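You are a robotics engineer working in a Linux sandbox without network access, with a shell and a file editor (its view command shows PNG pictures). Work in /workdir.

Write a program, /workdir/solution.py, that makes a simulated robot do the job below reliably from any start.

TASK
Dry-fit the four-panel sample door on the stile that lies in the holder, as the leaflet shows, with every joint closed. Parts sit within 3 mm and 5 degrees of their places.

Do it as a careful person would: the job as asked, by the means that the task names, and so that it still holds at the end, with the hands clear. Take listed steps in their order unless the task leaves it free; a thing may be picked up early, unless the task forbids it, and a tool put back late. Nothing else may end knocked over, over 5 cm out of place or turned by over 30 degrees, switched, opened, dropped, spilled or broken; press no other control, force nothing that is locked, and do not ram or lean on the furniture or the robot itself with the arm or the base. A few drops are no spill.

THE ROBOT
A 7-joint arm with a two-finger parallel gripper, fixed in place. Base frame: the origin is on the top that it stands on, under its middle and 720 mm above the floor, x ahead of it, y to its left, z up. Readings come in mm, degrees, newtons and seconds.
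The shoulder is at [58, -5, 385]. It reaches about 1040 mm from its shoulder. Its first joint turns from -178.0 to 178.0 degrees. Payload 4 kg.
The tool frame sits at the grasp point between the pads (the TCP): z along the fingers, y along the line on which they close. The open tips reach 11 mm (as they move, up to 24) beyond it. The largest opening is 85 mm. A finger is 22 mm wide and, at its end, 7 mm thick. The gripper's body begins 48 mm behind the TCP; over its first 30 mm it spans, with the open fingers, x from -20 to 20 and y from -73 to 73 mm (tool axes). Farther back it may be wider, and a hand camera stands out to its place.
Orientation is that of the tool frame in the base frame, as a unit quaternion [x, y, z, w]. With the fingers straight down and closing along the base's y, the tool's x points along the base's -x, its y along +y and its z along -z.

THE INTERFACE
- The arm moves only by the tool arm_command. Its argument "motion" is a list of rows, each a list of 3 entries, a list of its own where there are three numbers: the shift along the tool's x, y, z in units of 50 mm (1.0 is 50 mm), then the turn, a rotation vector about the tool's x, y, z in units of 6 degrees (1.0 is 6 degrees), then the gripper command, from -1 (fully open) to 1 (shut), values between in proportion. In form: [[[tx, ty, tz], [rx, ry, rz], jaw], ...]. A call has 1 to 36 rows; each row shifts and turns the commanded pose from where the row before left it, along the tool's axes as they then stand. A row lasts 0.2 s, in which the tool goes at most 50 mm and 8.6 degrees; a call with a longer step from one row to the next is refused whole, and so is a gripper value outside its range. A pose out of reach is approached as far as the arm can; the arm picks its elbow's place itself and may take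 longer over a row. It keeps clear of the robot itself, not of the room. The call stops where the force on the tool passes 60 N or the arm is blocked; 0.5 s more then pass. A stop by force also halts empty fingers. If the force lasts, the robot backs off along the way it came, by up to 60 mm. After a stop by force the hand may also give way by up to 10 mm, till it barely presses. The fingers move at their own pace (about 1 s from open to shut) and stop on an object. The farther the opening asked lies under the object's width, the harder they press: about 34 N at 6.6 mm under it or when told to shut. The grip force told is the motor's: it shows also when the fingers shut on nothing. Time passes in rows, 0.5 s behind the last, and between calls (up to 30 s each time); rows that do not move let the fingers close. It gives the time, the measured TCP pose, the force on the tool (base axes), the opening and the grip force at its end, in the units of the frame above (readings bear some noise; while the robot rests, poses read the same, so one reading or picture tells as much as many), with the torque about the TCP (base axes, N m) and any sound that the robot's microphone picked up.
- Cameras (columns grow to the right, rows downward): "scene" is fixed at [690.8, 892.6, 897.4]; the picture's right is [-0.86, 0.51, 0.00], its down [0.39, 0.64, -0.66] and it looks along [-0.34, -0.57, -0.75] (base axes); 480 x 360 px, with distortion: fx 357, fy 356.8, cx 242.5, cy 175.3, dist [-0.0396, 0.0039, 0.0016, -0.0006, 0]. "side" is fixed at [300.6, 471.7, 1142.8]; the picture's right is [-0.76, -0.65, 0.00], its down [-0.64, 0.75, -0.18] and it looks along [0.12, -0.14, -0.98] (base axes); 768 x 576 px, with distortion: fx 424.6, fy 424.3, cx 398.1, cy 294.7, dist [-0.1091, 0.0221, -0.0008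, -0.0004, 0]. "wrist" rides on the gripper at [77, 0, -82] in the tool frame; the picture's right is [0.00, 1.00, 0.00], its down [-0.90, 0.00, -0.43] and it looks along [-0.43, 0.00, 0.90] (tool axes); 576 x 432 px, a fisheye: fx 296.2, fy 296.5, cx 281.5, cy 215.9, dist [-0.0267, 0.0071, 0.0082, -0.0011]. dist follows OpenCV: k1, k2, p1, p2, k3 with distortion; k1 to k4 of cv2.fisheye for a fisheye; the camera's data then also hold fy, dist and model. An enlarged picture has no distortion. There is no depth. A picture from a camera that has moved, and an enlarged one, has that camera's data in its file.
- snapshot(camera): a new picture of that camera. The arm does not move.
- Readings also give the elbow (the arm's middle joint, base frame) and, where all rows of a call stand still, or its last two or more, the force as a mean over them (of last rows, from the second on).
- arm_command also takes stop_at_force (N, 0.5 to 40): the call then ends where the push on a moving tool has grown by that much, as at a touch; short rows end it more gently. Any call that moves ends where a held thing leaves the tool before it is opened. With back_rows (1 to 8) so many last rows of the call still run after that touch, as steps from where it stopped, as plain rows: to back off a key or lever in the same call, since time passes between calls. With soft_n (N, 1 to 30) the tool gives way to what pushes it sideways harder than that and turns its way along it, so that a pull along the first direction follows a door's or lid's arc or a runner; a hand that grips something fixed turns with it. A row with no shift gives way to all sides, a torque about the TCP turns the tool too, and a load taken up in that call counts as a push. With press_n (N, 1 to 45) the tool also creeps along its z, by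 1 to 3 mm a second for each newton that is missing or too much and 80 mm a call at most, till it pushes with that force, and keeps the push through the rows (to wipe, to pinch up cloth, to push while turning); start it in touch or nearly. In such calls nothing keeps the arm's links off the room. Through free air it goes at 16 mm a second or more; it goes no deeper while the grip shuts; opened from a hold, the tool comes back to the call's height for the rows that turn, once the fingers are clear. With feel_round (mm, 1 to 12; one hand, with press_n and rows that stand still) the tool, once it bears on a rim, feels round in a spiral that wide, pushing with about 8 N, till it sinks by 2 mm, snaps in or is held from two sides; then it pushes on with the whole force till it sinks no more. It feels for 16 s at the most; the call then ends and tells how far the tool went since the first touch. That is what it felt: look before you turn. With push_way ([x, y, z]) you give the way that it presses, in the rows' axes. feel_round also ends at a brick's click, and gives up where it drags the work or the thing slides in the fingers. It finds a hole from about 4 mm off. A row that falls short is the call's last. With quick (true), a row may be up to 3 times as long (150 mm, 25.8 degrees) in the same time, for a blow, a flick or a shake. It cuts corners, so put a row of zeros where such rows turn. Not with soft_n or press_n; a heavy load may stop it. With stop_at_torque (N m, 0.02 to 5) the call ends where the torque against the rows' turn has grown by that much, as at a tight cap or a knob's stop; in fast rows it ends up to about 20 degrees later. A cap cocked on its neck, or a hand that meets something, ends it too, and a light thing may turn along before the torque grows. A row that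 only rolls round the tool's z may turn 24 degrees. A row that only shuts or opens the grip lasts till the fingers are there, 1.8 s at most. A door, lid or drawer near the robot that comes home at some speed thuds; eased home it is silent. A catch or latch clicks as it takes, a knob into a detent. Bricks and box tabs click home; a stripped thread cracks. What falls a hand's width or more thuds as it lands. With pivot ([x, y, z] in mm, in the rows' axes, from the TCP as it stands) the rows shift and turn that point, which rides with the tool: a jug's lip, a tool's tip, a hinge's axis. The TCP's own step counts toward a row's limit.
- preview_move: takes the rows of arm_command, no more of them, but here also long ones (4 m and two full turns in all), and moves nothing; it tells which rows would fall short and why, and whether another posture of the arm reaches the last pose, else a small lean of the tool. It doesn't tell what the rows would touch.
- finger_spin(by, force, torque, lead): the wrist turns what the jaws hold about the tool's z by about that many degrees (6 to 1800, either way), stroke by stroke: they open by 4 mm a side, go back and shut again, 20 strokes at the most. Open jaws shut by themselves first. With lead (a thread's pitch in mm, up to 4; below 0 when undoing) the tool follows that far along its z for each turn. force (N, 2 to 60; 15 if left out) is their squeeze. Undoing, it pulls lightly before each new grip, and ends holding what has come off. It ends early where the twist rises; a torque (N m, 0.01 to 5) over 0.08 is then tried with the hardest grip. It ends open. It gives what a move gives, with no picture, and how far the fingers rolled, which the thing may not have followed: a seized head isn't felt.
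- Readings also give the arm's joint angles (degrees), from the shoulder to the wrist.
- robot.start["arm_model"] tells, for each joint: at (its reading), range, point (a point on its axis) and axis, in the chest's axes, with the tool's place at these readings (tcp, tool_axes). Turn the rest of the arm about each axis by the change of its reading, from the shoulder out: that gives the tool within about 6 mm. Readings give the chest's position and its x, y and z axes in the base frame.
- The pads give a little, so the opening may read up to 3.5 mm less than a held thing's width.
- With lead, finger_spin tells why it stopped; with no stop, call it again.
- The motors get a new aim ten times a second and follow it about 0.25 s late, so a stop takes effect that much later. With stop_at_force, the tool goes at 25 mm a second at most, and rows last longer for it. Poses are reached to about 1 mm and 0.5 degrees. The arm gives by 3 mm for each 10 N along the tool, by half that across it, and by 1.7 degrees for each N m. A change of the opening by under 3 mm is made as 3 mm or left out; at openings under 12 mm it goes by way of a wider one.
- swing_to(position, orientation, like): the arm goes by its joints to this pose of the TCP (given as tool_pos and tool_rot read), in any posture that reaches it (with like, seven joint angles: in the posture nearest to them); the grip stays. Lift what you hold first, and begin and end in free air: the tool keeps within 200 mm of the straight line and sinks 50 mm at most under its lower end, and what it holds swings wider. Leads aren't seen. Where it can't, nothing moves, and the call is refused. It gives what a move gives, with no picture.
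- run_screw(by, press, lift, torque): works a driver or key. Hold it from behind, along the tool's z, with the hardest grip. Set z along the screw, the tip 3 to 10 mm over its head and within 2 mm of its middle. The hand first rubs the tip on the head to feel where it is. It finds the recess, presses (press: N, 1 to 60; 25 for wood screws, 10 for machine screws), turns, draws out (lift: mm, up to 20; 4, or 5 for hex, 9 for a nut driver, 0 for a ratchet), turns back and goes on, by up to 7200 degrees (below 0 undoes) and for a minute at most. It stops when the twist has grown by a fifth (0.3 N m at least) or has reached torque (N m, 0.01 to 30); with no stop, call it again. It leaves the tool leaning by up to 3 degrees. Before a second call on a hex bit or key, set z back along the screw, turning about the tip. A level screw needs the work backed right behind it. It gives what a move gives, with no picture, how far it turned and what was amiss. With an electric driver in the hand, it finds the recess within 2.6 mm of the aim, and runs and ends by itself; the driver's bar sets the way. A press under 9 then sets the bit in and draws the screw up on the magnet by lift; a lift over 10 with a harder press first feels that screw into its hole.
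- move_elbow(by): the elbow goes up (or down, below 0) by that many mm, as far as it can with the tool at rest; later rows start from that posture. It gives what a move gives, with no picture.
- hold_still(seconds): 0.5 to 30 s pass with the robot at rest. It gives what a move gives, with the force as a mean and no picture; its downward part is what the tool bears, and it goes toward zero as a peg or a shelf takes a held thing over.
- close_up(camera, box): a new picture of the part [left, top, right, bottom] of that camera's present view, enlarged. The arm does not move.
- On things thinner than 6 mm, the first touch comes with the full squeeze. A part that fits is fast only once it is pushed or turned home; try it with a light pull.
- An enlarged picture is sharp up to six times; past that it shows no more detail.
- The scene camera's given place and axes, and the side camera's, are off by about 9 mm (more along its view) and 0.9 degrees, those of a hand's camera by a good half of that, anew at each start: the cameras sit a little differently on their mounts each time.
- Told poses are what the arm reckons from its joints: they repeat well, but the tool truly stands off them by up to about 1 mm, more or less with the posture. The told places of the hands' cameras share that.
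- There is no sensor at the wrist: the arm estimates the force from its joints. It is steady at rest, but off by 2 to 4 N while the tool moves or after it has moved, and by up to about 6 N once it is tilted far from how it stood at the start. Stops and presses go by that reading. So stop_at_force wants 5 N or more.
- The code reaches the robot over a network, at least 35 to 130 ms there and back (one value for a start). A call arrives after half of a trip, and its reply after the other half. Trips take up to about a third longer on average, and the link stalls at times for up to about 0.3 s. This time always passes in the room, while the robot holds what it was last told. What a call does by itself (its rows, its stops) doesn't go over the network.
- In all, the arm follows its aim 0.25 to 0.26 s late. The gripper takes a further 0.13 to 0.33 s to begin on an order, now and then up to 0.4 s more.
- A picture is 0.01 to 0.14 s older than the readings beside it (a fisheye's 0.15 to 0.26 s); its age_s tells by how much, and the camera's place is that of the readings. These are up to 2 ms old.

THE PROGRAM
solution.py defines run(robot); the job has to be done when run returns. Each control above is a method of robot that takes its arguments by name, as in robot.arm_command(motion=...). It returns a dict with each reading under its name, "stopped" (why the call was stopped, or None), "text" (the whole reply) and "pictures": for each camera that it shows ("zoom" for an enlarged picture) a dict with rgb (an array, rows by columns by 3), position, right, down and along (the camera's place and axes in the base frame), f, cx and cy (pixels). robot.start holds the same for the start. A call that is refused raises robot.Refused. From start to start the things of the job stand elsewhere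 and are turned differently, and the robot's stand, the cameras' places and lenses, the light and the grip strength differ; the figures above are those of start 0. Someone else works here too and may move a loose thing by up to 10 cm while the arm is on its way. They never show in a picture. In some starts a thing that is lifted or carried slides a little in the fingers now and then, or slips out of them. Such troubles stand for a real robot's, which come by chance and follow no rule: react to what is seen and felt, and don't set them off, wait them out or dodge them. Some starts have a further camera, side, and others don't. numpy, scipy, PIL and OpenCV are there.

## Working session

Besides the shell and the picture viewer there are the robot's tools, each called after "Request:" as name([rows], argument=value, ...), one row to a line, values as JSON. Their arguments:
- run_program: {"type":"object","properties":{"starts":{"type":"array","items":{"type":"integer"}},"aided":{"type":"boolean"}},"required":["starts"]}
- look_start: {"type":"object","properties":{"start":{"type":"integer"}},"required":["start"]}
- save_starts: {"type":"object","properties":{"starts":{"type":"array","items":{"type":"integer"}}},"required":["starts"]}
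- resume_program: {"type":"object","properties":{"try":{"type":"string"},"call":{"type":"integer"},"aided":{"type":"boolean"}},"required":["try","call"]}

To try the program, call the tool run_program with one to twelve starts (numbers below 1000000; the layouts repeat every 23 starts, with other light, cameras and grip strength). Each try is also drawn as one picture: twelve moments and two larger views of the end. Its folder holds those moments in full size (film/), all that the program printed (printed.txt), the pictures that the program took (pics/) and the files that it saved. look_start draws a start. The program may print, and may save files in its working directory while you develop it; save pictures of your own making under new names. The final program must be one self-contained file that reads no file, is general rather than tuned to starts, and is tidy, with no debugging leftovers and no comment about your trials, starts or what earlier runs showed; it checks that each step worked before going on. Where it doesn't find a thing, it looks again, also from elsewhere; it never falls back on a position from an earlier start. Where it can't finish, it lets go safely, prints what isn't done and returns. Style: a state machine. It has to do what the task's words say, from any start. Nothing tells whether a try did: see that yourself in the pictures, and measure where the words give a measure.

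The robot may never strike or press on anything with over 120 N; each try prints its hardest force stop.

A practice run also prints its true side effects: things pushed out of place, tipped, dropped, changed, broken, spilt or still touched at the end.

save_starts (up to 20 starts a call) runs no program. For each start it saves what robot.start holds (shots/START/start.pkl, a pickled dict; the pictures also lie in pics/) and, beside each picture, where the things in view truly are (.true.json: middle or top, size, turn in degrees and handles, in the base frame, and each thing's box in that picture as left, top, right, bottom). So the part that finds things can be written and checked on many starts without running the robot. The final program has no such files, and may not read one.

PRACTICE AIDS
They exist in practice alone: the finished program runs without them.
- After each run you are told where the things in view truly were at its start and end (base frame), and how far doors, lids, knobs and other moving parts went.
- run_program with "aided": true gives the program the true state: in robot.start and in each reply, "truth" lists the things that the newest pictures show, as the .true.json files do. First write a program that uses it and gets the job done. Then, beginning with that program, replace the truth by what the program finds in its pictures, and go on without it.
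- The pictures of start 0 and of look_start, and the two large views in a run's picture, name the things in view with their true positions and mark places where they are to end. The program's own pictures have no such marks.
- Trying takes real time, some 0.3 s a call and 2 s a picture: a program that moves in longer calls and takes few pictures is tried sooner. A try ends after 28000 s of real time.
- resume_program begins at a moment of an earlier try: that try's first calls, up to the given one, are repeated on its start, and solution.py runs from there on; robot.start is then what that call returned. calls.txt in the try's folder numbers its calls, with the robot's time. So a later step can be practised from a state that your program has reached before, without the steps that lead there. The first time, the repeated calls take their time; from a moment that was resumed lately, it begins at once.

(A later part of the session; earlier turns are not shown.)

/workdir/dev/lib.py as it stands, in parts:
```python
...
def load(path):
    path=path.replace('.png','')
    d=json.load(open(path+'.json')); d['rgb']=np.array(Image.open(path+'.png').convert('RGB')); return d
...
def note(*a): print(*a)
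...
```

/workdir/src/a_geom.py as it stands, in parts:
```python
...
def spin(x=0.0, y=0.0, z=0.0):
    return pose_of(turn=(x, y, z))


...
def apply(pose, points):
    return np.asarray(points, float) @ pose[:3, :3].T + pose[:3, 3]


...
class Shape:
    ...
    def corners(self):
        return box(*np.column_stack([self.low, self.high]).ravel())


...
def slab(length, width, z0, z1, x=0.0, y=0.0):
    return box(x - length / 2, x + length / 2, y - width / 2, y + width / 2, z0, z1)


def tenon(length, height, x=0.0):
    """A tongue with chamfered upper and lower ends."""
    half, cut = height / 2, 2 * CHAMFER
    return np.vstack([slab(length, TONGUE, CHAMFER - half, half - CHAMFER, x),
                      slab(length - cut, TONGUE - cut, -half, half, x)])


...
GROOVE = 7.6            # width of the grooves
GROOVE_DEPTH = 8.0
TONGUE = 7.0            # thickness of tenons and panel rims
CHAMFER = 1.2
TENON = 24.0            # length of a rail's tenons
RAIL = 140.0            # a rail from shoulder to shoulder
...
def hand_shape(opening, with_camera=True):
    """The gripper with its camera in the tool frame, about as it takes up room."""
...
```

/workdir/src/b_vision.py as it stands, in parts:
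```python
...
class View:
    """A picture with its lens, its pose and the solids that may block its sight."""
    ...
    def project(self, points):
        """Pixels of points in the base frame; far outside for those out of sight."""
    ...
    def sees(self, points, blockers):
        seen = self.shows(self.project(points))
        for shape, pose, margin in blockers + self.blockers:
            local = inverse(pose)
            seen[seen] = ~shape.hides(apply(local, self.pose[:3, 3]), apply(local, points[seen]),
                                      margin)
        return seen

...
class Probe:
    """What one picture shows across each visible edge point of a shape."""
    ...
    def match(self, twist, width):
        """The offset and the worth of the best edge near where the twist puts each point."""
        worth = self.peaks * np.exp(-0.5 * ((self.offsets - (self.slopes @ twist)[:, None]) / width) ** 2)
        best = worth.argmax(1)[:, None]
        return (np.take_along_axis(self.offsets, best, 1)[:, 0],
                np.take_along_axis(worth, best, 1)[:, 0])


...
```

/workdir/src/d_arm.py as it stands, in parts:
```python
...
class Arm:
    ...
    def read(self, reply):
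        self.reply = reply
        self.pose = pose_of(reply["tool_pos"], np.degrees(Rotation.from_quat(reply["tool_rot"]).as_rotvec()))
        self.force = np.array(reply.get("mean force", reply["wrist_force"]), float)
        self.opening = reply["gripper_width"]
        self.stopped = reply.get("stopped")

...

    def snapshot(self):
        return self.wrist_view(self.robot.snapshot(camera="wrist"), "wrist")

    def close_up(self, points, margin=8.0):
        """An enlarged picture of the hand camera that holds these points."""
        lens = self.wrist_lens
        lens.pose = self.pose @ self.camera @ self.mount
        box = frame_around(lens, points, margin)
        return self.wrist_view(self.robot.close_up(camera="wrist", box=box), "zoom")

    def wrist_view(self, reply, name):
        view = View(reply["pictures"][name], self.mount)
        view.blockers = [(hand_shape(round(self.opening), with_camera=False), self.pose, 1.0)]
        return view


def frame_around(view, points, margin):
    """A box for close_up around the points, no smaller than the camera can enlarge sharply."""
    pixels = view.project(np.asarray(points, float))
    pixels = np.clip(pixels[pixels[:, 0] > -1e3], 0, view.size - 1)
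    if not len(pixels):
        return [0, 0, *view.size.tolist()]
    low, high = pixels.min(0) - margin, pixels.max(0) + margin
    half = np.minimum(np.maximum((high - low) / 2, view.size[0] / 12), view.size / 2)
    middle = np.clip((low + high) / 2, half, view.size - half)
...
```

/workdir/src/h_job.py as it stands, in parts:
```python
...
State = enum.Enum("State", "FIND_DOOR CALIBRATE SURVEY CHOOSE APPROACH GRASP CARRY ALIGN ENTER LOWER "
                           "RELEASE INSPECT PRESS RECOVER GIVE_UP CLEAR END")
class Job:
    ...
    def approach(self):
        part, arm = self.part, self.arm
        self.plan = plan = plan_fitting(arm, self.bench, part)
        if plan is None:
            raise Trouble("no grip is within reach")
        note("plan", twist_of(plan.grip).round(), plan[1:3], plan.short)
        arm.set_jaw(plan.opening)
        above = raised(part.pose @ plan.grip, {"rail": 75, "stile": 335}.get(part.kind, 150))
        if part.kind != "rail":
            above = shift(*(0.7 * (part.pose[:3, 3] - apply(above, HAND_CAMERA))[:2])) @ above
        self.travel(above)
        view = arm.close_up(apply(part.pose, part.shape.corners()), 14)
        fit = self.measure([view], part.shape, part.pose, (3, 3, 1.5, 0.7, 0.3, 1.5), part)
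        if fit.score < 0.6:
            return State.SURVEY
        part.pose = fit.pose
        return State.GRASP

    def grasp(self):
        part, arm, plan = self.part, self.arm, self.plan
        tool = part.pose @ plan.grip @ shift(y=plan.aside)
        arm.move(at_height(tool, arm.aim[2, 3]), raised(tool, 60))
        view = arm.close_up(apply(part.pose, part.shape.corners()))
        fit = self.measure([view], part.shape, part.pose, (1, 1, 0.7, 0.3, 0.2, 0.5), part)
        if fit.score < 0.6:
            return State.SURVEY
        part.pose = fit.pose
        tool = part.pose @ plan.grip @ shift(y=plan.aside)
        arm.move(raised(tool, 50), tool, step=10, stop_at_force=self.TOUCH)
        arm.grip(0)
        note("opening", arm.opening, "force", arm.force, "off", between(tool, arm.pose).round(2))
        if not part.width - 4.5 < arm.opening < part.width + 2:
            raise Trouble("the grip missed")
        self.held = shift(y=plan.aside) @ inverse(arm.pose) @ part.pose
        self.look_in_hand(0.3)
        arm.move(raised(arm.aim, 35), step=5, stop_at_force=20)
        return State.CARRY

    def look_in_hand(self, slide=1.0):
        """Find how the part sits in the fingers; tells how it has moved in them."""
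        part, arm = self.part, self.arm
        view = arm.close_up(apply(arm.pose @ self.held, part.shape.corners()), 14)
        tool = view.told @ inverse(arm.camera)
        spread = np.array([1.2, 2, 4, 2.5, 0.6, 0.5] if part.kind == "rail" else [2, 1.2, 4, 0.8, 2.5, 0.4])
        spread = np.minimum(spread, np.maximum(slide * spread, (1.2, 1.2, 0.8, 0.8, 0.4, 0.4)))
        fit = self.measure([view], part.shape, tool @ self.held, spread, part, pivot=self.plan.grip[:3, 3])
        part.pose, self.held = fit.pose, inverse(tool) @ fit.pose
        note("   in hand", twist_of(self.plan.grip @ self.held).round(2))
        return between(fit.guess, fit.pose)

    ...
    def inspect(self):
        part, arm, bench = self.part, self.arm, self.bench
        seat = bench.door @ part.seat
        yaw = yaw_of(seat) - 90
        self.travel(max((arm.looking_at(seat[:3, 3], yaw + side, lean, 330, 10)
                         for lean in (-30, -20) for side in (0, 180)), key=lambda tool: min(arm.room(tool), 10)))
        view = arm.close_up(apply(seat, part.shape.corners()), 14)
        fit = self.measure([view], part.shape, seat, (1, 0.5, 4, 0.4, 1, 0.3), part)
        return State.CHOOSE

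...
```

```bash
cd /workdir; python3 - <<'EOF'
p='src/a_geom.py'; s=open(p).read()
s=s.replace('''    half, cut = height / 2, 2 * CHAMFER
    return np.vstack([slab(length, TONGUE, CHAMFER - half, half - CHAMFER, x),''','''    half, cut = height / 2, 2 * CHAMFER
    return np.vstack([slab(length, TONGUE, LEAD_IN - half, half - LEAD_IN, x),''')
s=s.replace("CHAMFER = 1.2\nTENON = 24.0 ","CHAMFER = 1.25          # width of the chamfers on tenons and rims\nLEAD_IN = 2.1           # length of a tenon's chamfer\nTENON = 24.3 ")
open(p,'w').write(s)

p='src/d_arm.py'; s=open(p).read()
a=s.index('    def snapshot(self)')
s=s[:a]+'''    def snapshot(self):
        return self.wrist_view(self.robot.snapshot(camera="wrist")["pictures"]["wrist"])

    def close_up(self, points, margin=10.0):
        """An enlarged picture of the hand camera that holds those of the points that it can see."""
        lens = self.wrist_lens
        lens.pose, lens.blockers = self.pose @ self.camera @ self.mount, [self.hand()]
        pixels = lens.project(points[lens.sees(points, [])])
        if not len(pixels):
            return self.snapshot()
        low, high = pixels.min(0) - margin, pixels.max(0) + margin
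        half = np.clip((high - low) / 2, lens.size[0] / 12, lens.size / 2)
        middle = np.clip((low + high) / 2, half, lens.size - half)
        frame = np.r_[middle - half, middle + half].round().tolist()
        return self.wrist_view(self.robot.close_up(camera="wrist", box=frame)["pictures"]["zoom"])

    def wrist_view(self, picture):
        view = View(picture, self.mount)
        view.blockers = [self.hand()]
        return view

    def hand(self):
        return hand_shape(round(self.opening), with_camera=False), self.pose, 1.0
'''
open(p,'w').write(s)

p='src/h_job.py'; s=open(p).read()
s=s.replace("apply(part.pose, part.shape.corners()), 14)","apply(part.pose, part.shape.points), 14)")
s=s.replace("arm.close_up(apply(part.pose, part.shape.corners()))","arm.close_up(apply(part.pose, part.shape.points))")
s=s.replace("arm.close_up(apply(arm.pose @ self.held, part.shape.corners()), 14)","arm.close_up(apply(arm.pose @ self.held, part.shape.points), 18)")
s=s.replace("arm.close_up(apply(seat, part.shape.corners()), 14)","arm.close_up(apply(seat, part.shape.points), 14)")
s=s.replace('''        part.pose = fit.pose
        return State.GRASP
''','''        part.pose = fit.pose
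        if part.kind == "rail" and not part.reversible and groove_evidence(fit) < 0:
            part.pose = fit.pose @ spin(z=180)
            return State.APPROACH
        return State.GRASP
''')
open(p,'w').write(s)

p='src/e_bench.py'; s=open(p).read()
s+='''

def groove_evidence(fit):
    """Above zero if a rail's groove shows on the side where its fit has it, below zero if on the other."""
    evidence = 0.0
    for view, (sign, pose) in itertools.product(fit.views, ((1, fit.pose), (-1, fit.pose @ spin(z=180)))):
        probe = Probe(view, fit.shape, pose, fit.others, 4)
        x, y, _ = np.abs(fit.shape.points[probe.index]).T
        in_groove = (y < GROOVE / 2 + 0.1) & (x > fit.shape.high[0] - GROOVE_DEPTH - 0.1)
        evidence += sign * (probe.match(np.zeros(6), 1.0)[1][in_groove] - 0.2).sum()
    note("groove", evidence)
    return evidence
'''
open(p,'w').write(s)
EOF
cat > dev/sum.sh <<'EOF'
for d in /workdir/runs/$1*; do echo "#### $d"; grep -n "BLOCKED\|trouble\|too many\|Trace\|Error\|groove\|mount\|RECOVER\|GIVE\|PRESS\|slid\|== SURVEY" $d/printed.txt | cut -c1-170; tail -1 $d/printed.txt | cut -c1-150; done
EOF
sh build.sh && echo ok
```

```text
ok
```

Request:
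run_program(starts=[0,2,3,4])

```text
start 0: the program ran to its end; ended at 256 s after 162 calls; force stops 0; side effects: none; picture: runs/017_start0/film.png
truly, at the start (base frame, mm): door stile middle [368.0, 292.0, 20.0], turned 93.0 degrees; wide door rail middle [223.0, -103.0, 104.0], turned 92.0 degrees; lock rail middle [423.0, -96.0, 104.0], turned 92.0 degrees; narrow door rail middle [323.0, -99.0, 104.0], turned 92.0 degrees; short raised panel middle [395.0, 632.0, 47.0], turned 101.0 degrees; short raised panel middle [277.0, 609.0, 47.0], turned 101.0 degrees; short muntin middle [433.0, 411.0, 15.0], turned 85.0 degrees; long raised panel middle [336.0, 621.0, 47.0], turned 101.0 degrees; long raised panel middle [218.0, 597.0, 47.0], turned 101.0 degrees; long muntin middle [428.0, 190.0, 15.0], turned 95.0 degrees; door stile middle [265.0, 270.0, 32.0], turned 90.0 degrees; rail block middle [323.0, -99.0, 17.0], turned 92.0 degrees
truly, at the end (base frame, mm): door stile middle [368.0, 292.0, 20.0], turned 93.0 degrees; wide door rail middle [266.0, 101.0, 122.0], turned 90.0 degrees; lock rail middle [266.0, 256.0, 122.0], turned 90.0 degrees; narrow door rail middle [266.0, 451.0, 122.0], turned 90.0 degrees; short raised panel middle [395.0, 632.0, 47.0], turned 101.0 degrees; short raised panel middle [277.0, 609.0, 47.0], turned 101.0 degrees; short muntin middle [433.0, 411.0, 15.0], turned 85.0 degrees; long raised panel middle [336.0, 621.0, 47.0], turned 101.0 degrees; long raised panel middle [218.0, 597.0, 47.0], turned 101.0 degrees; long muntin middle [428.0, 190.0, 15.0], turned 95.0 degrees; door stile middle [265.0, 271.0, 32.0], turned 90.0 degrees; rail block middle [323.0, -99.0, 17.0], turned 92.0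 degrees
      steer [ 0.   0.  25.7] [ 0.21  0.4   0.07  0.45  0.07 -0.08] [-0.4  0.8 -0.6]
      steer [ 0.   0.  23.5] [ 0.01  0.8  -0.58  0.45  0.07 -0.08] [-0.3  1.6  1.8]
      steer [ 0.   0.  20.7] [ 0.2   0.71 -3.39  0.34 -0.04 -0.11] [-0.6  1.6  9.3]
BLOCKED at [-0.2  -0.71 24.09 -0.34  0.04  0.11] [-0.62  1.56  9.3 ] -1.03
== ALIGN wide rail (step 2) 229.0
   fit [ 0.01  0.01  0.01  0.02 -0.01 -0.02] sup [0.99 0.91 0.94 0.85 0.97 0.98] seen [73. 79. 25. 56. 24. 23.] score 0.95 #26
   in hand [-0.57  2.54  0.5   0.5   0.05 -0.01]
   fit [ 0.43  0.   -0.17 -0.    0.   -0.02] sup [1. 1. 1. 1. 1. 1.] seen [ 17. 100. 113.  68.  55.  50.] score 1.0 #27
      steer [ 0.   0.9 36.3] [-0.3   1.84 -0.77  0.43  0.08 -0.06] [-0.1  0.7 -1.2]
   square 0 [-0.3   1.84 -0.77  0.43  0.08 -0.06]
== ENTER wide rail (step 2) 230.7
      steer [ 0.   0.9 32.3] [ 0.2   0.94 -0.07  0.43  0.08 -0.06] [ 0.3  1.  -1.1]
      steer [ 0.   0.9 28.8] [ 0.1   1.14 -0.27  0.43  0.08 -0.06] [ 0.3  1.  -0.8]
      steer [ 0.   0.9 26.6] [ 0.1   0.64 -0.02  0.43  0.08 -0.06] [-0.2  1.4 -1.1]
      steer [ 0.   0.9 26.4] [ 0.1   0.74 -0.17  0.43  0.08 -0.06] [-0.2  1.4 -1.1]
      steer [ 0.   0.9 26.3] [ 0.1   0.64 -0.02  0.43  0.08 -0.06] [-0.4  1.3 -1.1]
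      steer [ 0.   0.9 26.1] [-0.    0.64 -0.17  0.43  0.08 -0.06] [-0.4  1.3 -1. ]
      steer [ 0.   0.9 26. ] [-0.    0.34 -0.02  0.43  0.08 -0.06] [-0.5  1.3 -1. ]
      steer [ 0.   0.9 23.5] [-0.    0.24  0.03  0.31  0.08 -0.06] [-1.1  1.3 -0.1]
      steer [ 0.   0.9 20.7] [-0.   -0.45  0.33  0.2   0.08 -0.06] [-0.3  1.1 -1.5]
      steer [ 0.   0.9 18.6] [ 0.3  -0.45  0.07  0.09  0.19 -0.03] [-1.2  1.1 -1.2]
      steer [ 0.   0.9 18.4] [-0.1  -0.25  0.62  0.09  0.08 -0.06] [-2.   0.7 -0.6]
      steer [ 0.   0.9 15.5] [-0.3   0.05 -0.17  0.2   0.08 -0.06] [-1.2  1.1 -0.5]
      steer [ 0.   0.9 12.7] [ 0.86  0.15 -0.48  0.09 -0.28 -0.03] [-1.2 -0.3 -0.3]
      steer [0.  0.9 9.3] [ 1.08  0.25 -0.18  0.09 -0.37 -0.17] [-0.7 -1.4 -1. ]
== LOWER wide rail (step 2) 246.9
      steer [ 0.   0.9 -3.5] [ 0.79  0.15 -3.78  0.09 -0.14 -0.11] [-1.8 -2.4  9.3]
seated at [-0.79  0.75  0.28 -0.09  0.14  0.11] [-1.75 -2.4   9.32] None
== RELEASE wide rail (step 2) 248.4
== INSPECT wide rail (step 2) 252.9
   fit [ 0.62  0.58 -0.8   0.31 -0.07  0.12] sup [0.97 0.96 0.95 0.95 0.96 0.97] seen [149.  63.  64.  57.  52.  52.] score 0.96 #28
== CHOOSE wide rail (step 2) 256.3
== APPROACH short panel (step 3) 256.3
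trouble no grip is within reach

start 2: the program ran to its end; ended at 384 s after 225 calls; force stops 0; side effects: none; picture: runs/017_start2/film.png
truly, at the start (base frame, mm): door stile middle [365.0, -146.0, 20.0], turned 47.0 degrees; wide door rail middle [-55.0, -218.0, 104.0], turned 53.0 degrees; lock rail middle [105.0, -338.0, 104.0], turned 53.0 degrees; narrow door rail middle [25.0, -278.0, 104.0], turned 53.0 degrees; short raised panel middle [684.0, 148.0, 47.0], turned 61.0 degrees; short raised panel middle [579.0, 206.0, 47.0], turned 61.0 degrees; short muntin middle [537.0, -76.0, 15.0], turned 43.0 degrees; long raised panel middle [631.0, 177.0, 47.0], turned 61.0 degrees; long raised panel middle [526.0, 235.0, 47.0], turned 61.0 degrees; long muntin middle [341.0, -262.0, 15.0], turned 49.0 degrees; door stile middle [308.0, -67.0, 32.0], turned 45.0 degrees
truly, at the end (base frame, mm): door stile middle [365.0, -146.0, 20.0], turned 47.0 degrees; wide door rail middle [187.0, -188.0, 122.0], turned 45.0 degrees; lock rail middle [296.0, -78.0, 122.0], turned 45.0 degrees; narrow door rail middle [434.0, 60.0, 122.0], turned 45.0 degrees; short raised panel middle [244.0, -131.0, 79.0], turned -135.0 degrees; short raised panel middle [579.0, 206.0, 47.0], turned 61.0 degrees; short muntin middle [469.0, -107.0, 15.0], turned 43.0 degrees; long raised panel middle [631.0, 177.0, 47.0], turned 61.0 degrees; long raised panel middle [367.0, -7.0, 79.0], turned -135.0 degrees; long muntin middle [341.0, -262.0, 15.0], turned 49.0 degrees; door stile middle [307.0, -68.0, 32.0], turned 45.0 degrees; panel stand middle [605.0, 192.0, 10.0], turned 61.0 degrees
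.51  0.12  0.21  0.17  0.27  0.18] [ 1.1 -1.   1. ]
      steer [ -2.    0.  155.5] [ 0.04 -0.16  0.01  0.17  0.27  0.18] [-0.  -0.8  0.5]
      steer [ -2.    0.  153.2] [-0.03 -0.37  0.06  0.17  0.27  0.18] [ 0.1 -0.8  0.1]
      steer [ -2.    0.  153.1] [0.53 0.48 0.01 0.17 0.27 0.18] [ 0.1 -1.4 -0.3]
      steer [ -2.   0. 153.] [-0.11 -0.16  0.16  0.17  0.27  0.18] [-0.1 -1.1 -0.7]
      steer [ -2.    0.  150.2] [-0.04  0.2  -0.09  0.17  0.27  0.18] [ 0.3 -1.2 -0.2]
      steer [ -2.    0.  147.4] [-0.03 -0.09 -0.19  0.17  0.27  0.18] [ 0.3 -1.1 -0.2]
      steer [  1.3   0.  147.2] [ 0.24 -0.17  0.17  0.26  0.12  0.09] [ 1.5 -0.4 -0.5]
      steer [  1.3   0.  144.2] [ 0.3  -0.24  0.01  0.17  0.27  0.18] [ 1.7 -0.8  0.4]
      steer [  1.3   0.  141.4] [-0.06  0.4   0.01  0.17  0.27  0.18] [ 1.8 -1.3  0.7]
      steer [  0.   0. 141.] [ 0.18 -0.72  0.12 -0.07  0.33  0.25] [ 0.7 -1.2 -0.7]
   fit [-0.02 -0.01  0.08 -0.06  0.12  0.02] sup [0.43 0.94 0.69 0.93 0.52 0.94] seen [  4. 120.   7. 100.   5.  52.] score 0.93 #39
   in hand [ 0.56  1.34  1.07  0.33  0.49 -0.04]
== LOWER long panel (step 3) 347.0
      steer [  0.   0. 111.] [-0.16 -0.27 -0.3  -0.01  0.21  0.23] [-0.4 -0.5  0.9]
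      steer [ 0.  0. 81.] [-0.16 -0.13 -0.1  -0.01  0.21  0.23] [ 0.5 -0.9  0.5]
      steer [ 0.  0. 51.] [ 0.07  0.03 -0.07 -0.07  0.27  0.06] [-0.2 -0.4  0.5]
      steer [ 0.  0. 21.] [ 0.2   0.11 -0.21 -0.22  0.21  0.02] [-0.1 -1.   1.4]
      steer [ 0.   0.  -3.5] [ 0.61 -0.35 -5.4  -0.09  0.16 -0.06] [ 0.6 -1.3  2.6]
seated at [-0.61  0.35  1.9   0.09 -0.16  0.06] [ 0.6 -1.3  2.6] stopped in row 6: the force on the tool changed by as much as was asked; the commanded pose now lies on the row's line, as far along as the tool got
== RELEASE long panel (step 3) 357.7
== INSPECT long panel (step 3) 362.2
   fit [-0.63 -0.19  0.9   0.18  0.13  0.02] sup [0.66 0.88 0.87 0.82 0.88 0.89] seen [ 19. 201. 206. 144.  69.  75.] score 0.86 #40
== CHOOSE long panel (step 3) 369.0
== APPROACH short muntin (step 4) 369.0
plan [ 18.   0.  17. 178.  -0.  23.] (np.float64(42.0), 0) 0
   fit [-0.71  0.66  1.07 -0.1   0.16 -0.24] sup [0.92 1.   0.92 1.   0.93 0.99] seen [ 29. 148.  24. 132.  15.  48.] score 0.98 #41
== GRASP short muntin (step 4) 376.2
   fit [ 0.09  0.3  -0.61 -0.05  0.11 -0.  ] sup [0.92 1.   0.81 1.   0.77 0.99] seen [ 30. 151.  17. 128.  15.  55.] score 0.98 #42
opening 0.0 force [0.03 0.43 2.07] off [ 0.08  0.67 -0.48 -0.11  0.12 -0.06]
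trouble the grip missed

start 3: the program ran to its end; ended at 85 s after 37 calls; force stops 0; side effects: pd rail lock is still touched; picture: runs/017_start3/film.png
truly, at the start (base frame, mm): door stile middle [349.0, 273.0, 20.0], turned 91.0 degrees; wide door rail middle [186.0, -90.0, 104.0], turned 84.0 degrees; lock rail middle [385.0, -110.0, 104.0], turned 84.0 degrees; narrow door rail middle [285.0, -100.0, 104.0], turned 84.0 degrees; short raised panel middle [372.0, 652.0, 47.0], turned 104.0 degrees; short raised panel middle [255.0, 623.0, 47.0], turned 104.0 degrees; short muntin middle [413.0, 388.0, 15.0], turned 92.0 degrees; long raised panel middle [313.0, 638.0, 47.0], turned 104.0 degrees; long raised panel middle [197.0, 608.0, 47.0], turned 104.0 degrees; long muntin middle [422.0, 146.0, 15.0], turned 89.0 degrees; door stile middle [265.0, 270.0, 32.0], turned 90.0 degrees; rail block middle [285.0, -100.0, 17.0], turned 84.0 degrees
truly, at the end (base frame, mm): door stile middle [349.0, 273.0, 20.0], turned 91.0 degrees; wide door rail middle [186.0, -90.0, 104.0], turned 84.0 degrees; lock rail middle [207.0, 69.0, 82.0], turned 110.0 degrees; narrow door rail middle [285.0, -100.0, 104.0], turned 84.0 degrees; short raised panel middle [372.0, 652.0, 47.0], turned 104.0 degrees; short raised panel middle [255.0, 623.0, 47.0], turned 104.0 degrees; short muntin middle [413.0, 388.0, 15.0], turned 92.0 degrees; long raised panel middle [313.0, 638.0, 47.0], turned 104.0 degrees; long raised panel middle [197.0, 608.0, 47.0], turned 104.0 degrees; long muntin middle [422.0, 146.0, 15.0], turned 89.0 degrees; door stile middle [265.0, 270.0, 32.0], turned 90.0 degrees; rail block middle [285.0, -100.0, 17.0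], turned 84.0 degrees
. 1.] seen [ 14. 156.  25. 141.  22.  92.] score 1.0 #4
   fit [ 2.26 -1.8   1.53  0.69  0.27 -0.26] sup [1. 1. 1. 1. 1. 1.] seen [ 16. 140. 153.  68.  92.  86.] score 1.0 #5
   fit [ 4.63 -7.66  2.14  0.07 -0.35 -0.13] sup [0.96 1.   1.   1.   1.   1.  ] seen [ 11. 155.  51. 130.  38.  79.] score 1.0 #6
mount [ 4.04  1.5   0.12  0.74  0.   -0.15] door [265.07 269.1   31.84   0.     0.01  89.99] 1.2294851137199891
== SURVEY  41.0
place [(0.9, array([0.96, 0.81])), (0.74, array([0.86, 0.54])), (0.74, array([0.86, 0.54]))]
slots [[0.77, 0.54, 0.93], [0.89, 0.61, 0.83], [0.75, 0.91, 0.46]]
place [(0.79, array([0.88, 0.77])), (0.79, array([0.88, 0.77])), (0.79, array([0.88, 0.77]))]
slots [[0.84, 0.55, 0.87, 0.58], [0.42, 0.8, 0.42, 0.89], [0.84, 0.55, 0.87, 0.58], [0.42, 0.8, 0.42, 0.89]]
place [(1.0, array([0.97, 1.  ])), (1.0, array([0.97, 1.  ])), (0.82, array([0.19, 0.85]))]
place [(0.98, array([0.94, 0.98])), (0.61, array([0.47, 0.61])), (0.43, array([0.43, 0.43]))]
place [(0.96, array([0.9 , 0.97]))]
[('wide rail (step 2)', [185.9, -90.3, 102.8, 0.2, 0.4, 84.4]), ('lock rail (step 2)', [385.2, -111.0, 103.9, -0.5, 0.4, 84.4]), ('narrow rail (step 2)', [285.9, -100.5, 103.3, 0.2, 0.3, 84.0]), ('short panel (step 3)', [255.0, 622.6, 45.6, -0.2, -0.4, 104.3]), ('long panel (step 3)', [197.5, 607.9, 46.9, -0.2, -0.5, 104.4]), ('short muntin (step 4)', [413.6, 387.4, 14.1, 0.0, -0.0, 91.8]), ('long muntin (step 4)', [422.3, 145.3, 14.0, 0.0, -0.0, 88.7]), ('short panel (step 5)', [371.6, 653.1, 44.2, 0.5, 0.4, 104.4]), ('long panel (step 5)', [313.4, 637.4, 45.3, -0.9, -1.1, 104.5]), ('top stile (step 6)', [349.1, 273.0, 20.0, -0.1, 0.1, 90.5])]
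== CHOOSE  53.9
== APPROACH lock rail (step 2) 53.9
plan [   0.    0.   58. -112.  112.   28.] (np.float64(74.0), 0) 0
   fit [ 0.55  1.43 -0.94  0.26 -0.56 -0.09] sup [0.97 1.   1.   1.   0.96 1.  ] seen [119.  57.  52.  51.  49.  33.] score 0.98 #7
== GRASP lock rail (step 2) 70.9
   fit [-0.19  0.05 -0.14  0.08 -0.03 -0.09] sup [0.96 0.95 0.92 0.93 0.95 0.98] seen [113.  57.  51.  48.  46.  33.] score 0.96 #8
opening 49.9 force [-1.    0.36 -0.77] off [-0.29 -0.26 -0.17 -0.16  0.3  -0.07]
   fit [ 1.15  0.27  0.82 -0.15 -0.03 -0.03] sup [0.97 0.99 0.99 1.   0.97 0.99] seen [71. 80. 26. 22. 24. 55.] score 0.98 #9
   in hand [ 1.    0.4   0.53  0.15 -0.13 -0.17]
== CARRY lock rail (step 2) 80.8
trouble the arm stopped short: stopped in row 11: the held thing left the tool; the commanded pose is now the measured one

start 4: the program ran to its end; ended at 671 s after 412 calls; force stops 0; side effects: none; picture: runs/017_start4/film.png
truly, at the start (base frame, mm): door stile middle [367.0, 257.0, 20.0], turned 88.0 degrees; wide door rail middle [178.0, -50.0, 104.0], turned 68.0 degrees; lock rail middle [364.0, -125.0, 104.0], turned 68.0 degrees; narrow door rail middle [271.0, -88.0, 104.0], turned 68.0 degrees; short raised panel middle [355.0, 624.0, 47.0], turned 82.0 degrees; short raised panel middle [237.0, 641.0, 47.0], turned 82.0 degrees; short muntin middle [448.0, 425.0, 15.0], turned 88.0 degrees; long raised panel middle [296.0, 633.0, 47.0], turned 82.0 degrees; long raised panel middle [177.0, 650.0, 47.0], turned 82.0 degrees; long muntin middle [438.0, 151.0, 15.0], turned 87.0 degrees; door stile middle [265.0, 270.0, 32.0], turned 90.0 degrees; leaflet middle [-18.0, 617.0, 133.0], turned 80.0 degrees
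truly, at the end (base frame, mm): door stile middle [266.0, 270.0, 212.0], turned 90.0 degrees; wide door rail middle [266.0, 100.0, 122.0], turned 90.0 degrees; lock rail middle [266.0, 255.0, 122.0], turned 90.0 degrees; narrow door rail middle [265.0, 450.0, 122.0], turned 90.0 degrees; short raised panel middle [266.0, 180.0, 164.0], turned -90.0 degrees; short raised panel middle [266.0, 179.0, 79.0], turned -90.0 degrees; short muntin middle [266.0, 180.0, 122.0], turned -90.0 degrees; long raised panel middle [265.0, 356.0, 79.0], turned 90.0 degrees; long raised panel middle [266.0, 354.0, 164.0], turned 90.0 degrees; long muntin middle [265.0, 355.0, 122.0], turned 90.0 degrees; door stile middle [265.0, 270.0, 32.0], turned 90.0 degrees
1 -0.18] [ 0.3 -2.4 -2. ]
      steer [ 0.   0.  36.3] [ 0.24  0.01 -0.14 -0.14 -0.01 -0.18] [ 0.3 -2.4 -2. ]
      steer [ 0.   0.  36.3] [-0.46  0.02 -0.24  0.19 -0.17  0.23] [ 1.1 -1.3 -3. ]
      steer [ 0.   0.  36.3] [-0.46 -0.08 -0.24  0.19 -0.17  0.23] [ 1.4 -1.4 -3.7]
      steer [ 0.   0.  36.3] [ 0.85  0.71  0.56  0.19 -0.17  0.23] [ 1.  -1.  -2.6]
      steer [ 0.   0.  36.3] [-0.62  0.17 -0.33 -0.05  0.23 -0.18] [ 0.  -1.9 -4. ]
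      steer [ 0.   0.  36.3] [-0.52  0.17 -0.33 -0.05  0.23 -0.18] [ 0.1 -1.8 -4.1]
      steer [ 0.   0.  36.3] [ 0.58 -0.44  0.47 -0.05  0.23 -0.18] [-0.1 -1.6 -3. ]
      steer [ 0.   0.  36.3] [-0.32 -0.04  0.27 -0.05  0.23 -0.18] [ 0.3 -2.6 -2.8]
      steer [ 0.   0.  36.3] [ 0.04  0.11  0.36  0.03 -0.17  0.23] [ 0.3 -0.7 -2.2]
      steer [ 0.   0.  36.3] [-0.06  0.11  0.26  0.03 -0.17  0.23] [ 0.4 -0.8 -1.6]
      steer [ 0.   0.  36.3] [-0.05  0.21 -0.14  0.03 -0.17  0.23] [ 0.4 -0.7 -1.7]
      steer [ 0.   0.  36.3] [ 0.04  0.11 -0.04  0.03 -0.17  0.23] [ 0.4 -0.7 -1.7]
   square 13 [ 0.04  0.11 -0.04  0.03 -0.17  0.23]
== ENTER top stile (step 6) 645.1
      steer [ 0.   0.  32.3] [ 0.64 -0.4  -0.44  0.02 -0.17 -0.26] [-0.7 -1.2 -2.2]
      steer [ 0.   0.  28.8] [ 0.34  0.09 -0.34  0.02 -0.17 -0.26] [-0.1 -1.5 -1.4]
      steer [ 0.   0.  26.6] [ 0.24 -0.11  0.21  0.02 -0.17 -0.26] [-0.4 -2.5 -2.1]
      steer [ 0.   0.  23.5] [-0.46  0.18 -0.44  0.03 -0.01 -0.26] [-0.5 -1.8 -1.2]
      steer [ 0.   0.  20.7] [-0.26 -0.23  0.06  0.03 -0.17 -0.18] [ 0.  -1.1 -2.2]
      steer [ 0.   0.  18.6] [-0.26 -0.03 -0.19  0.19 -0.17 -0.18] [-0.3 -0.8 -1.9]
      steer [ 0.   0.  15.5] [-0.26 -0.25  0.16  0.03 -0.17 -0.18] [-0.6  0.2 -0.8]
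      steer [ 0.   0.  12.7] [ 0.04 -0.16 -0.14  0.03 -0.17 -0.18] [-0.7 -2.  -0.3]
      steer [0.  0.  9.3] [-0.17 -0.17  0.06  0.03 -0.01 -0.18] [-0.8 -0.6 -0.4]
   fit [-0.06 -0.01  0.02  0.    0.19  0.04] sup [1. 1. 1. 1. 1. 1.] seen [ 0. 66. 55. 65. 24. 28.] score 1.0 #75
   in hand [-0.83  0.07 -0.9   0.28  0.05  0.08]
== LOWER top stile (step 6) 655.6
      steer [ 0.   0.  -3.5] [-0.91 -0.04 -3.65 -0.05  0.2  -0.06] [-1.9 -1.5  9.7]
seated at [ 0.91  0.04  0.15  0.05 -0.2   0.06] [-1.89 -1.49  9.7 ] None
== RELEASE top stile (step 6) 657.3
== INSPECT top stile (step 6) 661.7
   fit [-0.58  0.46 -0.57 -0.28  0.07 -0.01] sup [0.9  0.92 0.95 0.97 0.91 0.86] seen [ 56. 382. 453. 130. 178. 169.] score 0.94 #76
== CHOOSE top stile (step 6) 667.1
== CLEAR top stile (step 6) 667.1
```

View /workdir/runs/017_start3/film.png

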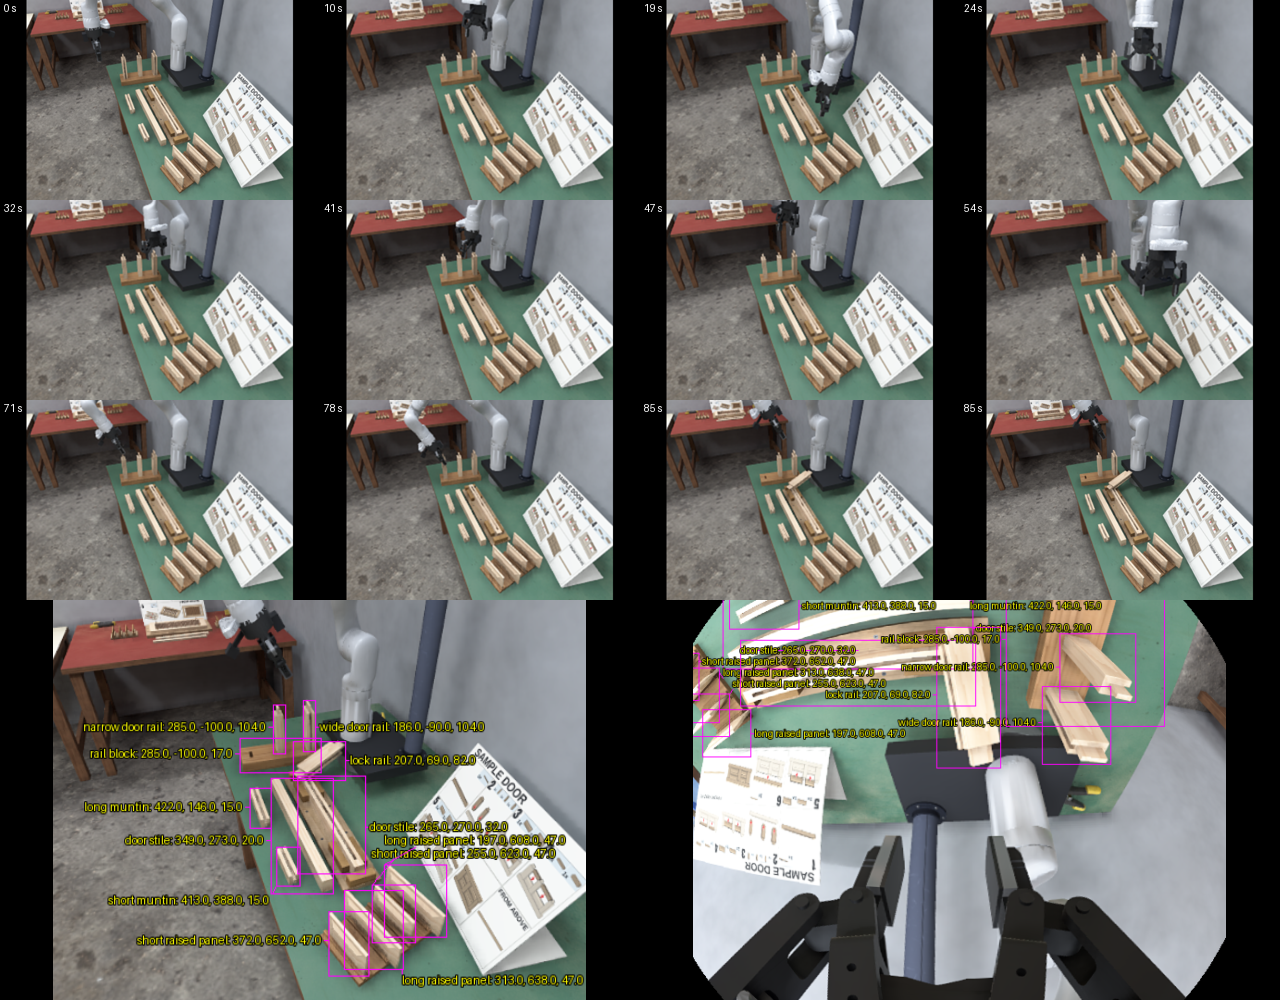

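```bash
cd /workdir; sh dev/sum.sh 017; grep -n "in hand\|^== APPR\|^plan" runs/017_start0/printed.txt runs/017_start2/printed.txt | cut -d: -f3-; tail -8 runs/017_start3/calls.txt; ls runs/017_start3/film
```

```text
#### /workdir/runs/017_start0
9:mount [-7.61  2.52 -6.72  0.22  0.31 -0.  ] door [265.83 270.68  31.9    0.01  -0.01  90.03] 1.9016013321534169
10:== SURVEY  40.5
59:groove 8.091337425818836
101:groove 11.451291202020512
124:BLOCKED at [-0.17 -0.5  24.1  -0.35  0.05  0.05] [-0.13  0.75  8.74] -0.96
143:BLOCKED at [-0.2  -0.71 24.09 -0.34  0.04  0.11] [-0.62  1.56  9.3 ] -1.03
173:trouble no grip is within reach
trouble no grip is within reach
#### /workdir/runs/017_start2
9:mount [  2.5    0.36 -10.69   0.35   0.16   0.16] door [306.73 -67.48  31.85   0.01   0.01  44.85] 3.3501757057152024
10:== SURVEY  39.9
58:groove 10.129550849098155
86:BLOCKED at [ 0.18 -0.89 15.2   0.06  0.3   0.33] [-1.76  0.64 13.45] 0.06
114:groove 12.220346674815623
239:trouble the grip missed
trouble the grip missed
#### /workdir/runs/017_start3
9:mount [ 4.04  1.5   0.12  0.74  0.   -0.15] door [265.07 269.1   31.84   0.     0.01  89.99] 1.2294851137199891
10:== SURVEY  41.0
29:trouble the arm stopped short: stopped in row 11: the held thing left the tool; the commanded pose is now the measured one
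trouble the arm stopped short: stopped in row 11: the held thing left the tool; the commanded pose is now the measured one
#### /workdir/runs/017_start4
9:mount [-1.15 -3.63 -4.12 -0.28  0.14 -0.34] door [266.1  270.97  32.02   0.02  -0.01  90.18] 1.3538255266473966
10:== SURVEY  39.6
59:groove 9.570459662593542
97:groove 9.560327255190582
237:BLOCKED at [ 1.88 -0.46 70.41 -0.16 -7.58  0.16] [0.35 0.65 1.76] -1.43
== CLEAR top stile (step 6) 667.1
== APPROACH lock rail (step 2) 52.5
plan [   0.    0.   58. -112.  112.   28.] (np.float64(74.0), 0) 0
   in hand [-0.62  1.63  0.83  0.3   0.06 -0.02]
   in hand [-0.7   1.63  0.82  0.22  0.07 -0.03]
== APPROACH narrow rail (step 2) 113.4
plan [   0.    0.   58. -112.  112.   28.] (np.float64(64.0), 0) 0
   in hand [-0.89  2.33  1.23  0.38  0.24 -0.15]
   in hand [-0.95  3.03 -8.91  2.11  0.23 -0.07]
== APPROACH wide rail (step 2) 174.4
plan [   0.    0.   58. -112.  112.   28.] (np.float64(84.0), 0) 0
   in hand [-0.6   2.58  0.48  0.55  0.08 -0.  ]
   in hand [-0.58  2.52  0.49  0.48  0.06 -0.03]
   in hand [-0.58  2.53  0.5   0.48  0.05  0.01]
   in hand [-0.57  2.54  0.5   0.5   0.05 -0.01]
== APPROACH short panel (step 3) 256.3
== APPROACH lock rail (step 2) 53.0
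plan [   0.    0.   58. -112.  112.   28.] (np.float64(74.0), 0) 0
   in hand [ 1.59  0.9   0.55  0.31 -0.27 -0.01]
   in hand [ 1.55  0.87  0.52  0.3  -0.28 -0.09]
== APPROACH narrow rail (step 2) 110.0
plan [   0.    0.   58. -112.  112.   28.] (np.float64(64.0), 0) 0
   in hand [ 1.41  1.04  0.57  0.18 -0.17  0.07]
   in hand [ 1.29  0.96  0.58  0.23 -0.15 -0.11]
   in hand [ 0.96  1.36  0.66  0.98  0.34 -0.22]
== APPROACH wide rail (step 2) 176.7
plan [   0.    0.   58. -112.  112.   28.] (np.float64(84.0), 0) 0
   in hand [ 1.56  0.27  0.05 -0.11 -0.17 -0.04]
   in hand [ 1.51  0.2   0.13 -0.13 -0.18 -0.11]
== APPROACH short panel (step 3) 229.8
plan [ 18.   0.  26. 178.  -0.  23.] (np.float64(32.0), 0) 30
   in hand [ 1.54  1.21  0.55 -0.67  0.05 -0.08]
   in hand [ 1.55  1.23  0.35 -0.52 -0.08 -0.22]
   in hand [ 1.6   1.23  0.7  -0.45 -0.08 -0.19]
== APPROACH long panel (step 3) 295.0
plan [ 33.   0.  24. 174.  -0.  47.] (np.float64(32.0), 0) 0
   in hand [ 0.74  1.41  0.84  0.4   0.1  -0.15]
   in hand [ 0.58  1.35  0.98  0.38  0.37 -0.06]
   in hand [ 0.56  1.34  1.07  0.33  0.49 -0.04]
== APPROACH short muntin (step 4) 369.0
plan [ 18.   0.  17. 178.  -0.  23.] (np.float64(42.0), 0) 0
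30 72.4 s arm_command
31 72.6 s close_up
32 75.9 s arm_command
33 78.2 s arm_command
34 78.3 s close_up
35 80.8 s arm_command
36 82.8 s arm_command
37 85.4 s arm_command
00_0s.png
01_10s.png
02_19s.png
03_24s.png
04_32s.png
05_41s.png
06_47s.png
07_54s.png
08_71s.png
09_78s.png
10_85s.png
11_85s.png
```

```bash
cd /workdir; ls shots/0 shots/0/pics; python3 -c "
import json
for t in json.load(open('shots/0/pics/000_scene.true.json')): print(t)
" | cut -c1-330; cat dev/t9.py dev/t10.py
```

```text
shots/0:
pics
start.pkl

shots/0/pics:
000_scene.json
000_scene.png
000_scene.true.json
000_side.json
000_side.png
000_side.true.json
000_wrist.json
000_wrist.png
000_wrist.true.json
time_s
things
exec(open('/workdir/dev/t6.py').read().split("if __name__")[0])
for s in map(int,sys.argv[1:]):
    T=truth(s); V=views(s); t0=time.time()
    d=[t for t in T if t['name']=='door stile' and t['tilt']==0][0]
    B=Bench(); print(s,B.find_door(V,d['centre']),twist_of(B.door),d['centre'])
    B.find_loose_parts(V)
    print([ (p.size[0]+p.kind[0], None if p.pose is None else min((round(norm(p.pose[:3,3]-t['centre'])),t['name'][:7]) for t in T)) for p in B.parts], time.time()-t0)
exec(open('/workdir/dev/lib.py').read())
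class R: pass
r=R(); r.start=pickle.load(open('/workdir/shots/0/start.pkl','rb')); arm=Arm(r)
M=from_twist(np.array([-6.42,2.25,-6.83,0.2,0.13,0.02]))
part=door_parts()[3]; grip=part.grips()[0]
ims=[]
for n in ('158','164'):
    v=View(load(f'/workdir/runs/010_start0/pics/{n}_zoom'),M)
    tool=v.told@inverse(arm.camera); v.blockers=[(hand_shape(16,False),tool,1.0)]
    for sr in (0.02,1.0):
        g=tool@inverse(grip)
        f=Fit([v],part.shape,g,(2,1,2,sr,1,0.4),pivot=grip[:3,3]); print(n,sr,between(g,f.pose),f.support,f.score)
        if n=='164': lines(v,part.shape,f.pose)
        ims.append(draw(v,[(part.shape,f.pose)],scale=4)[40:940,780:1380][:, :450+150])
mont([i[:,100:550] for i in ims],4)
```

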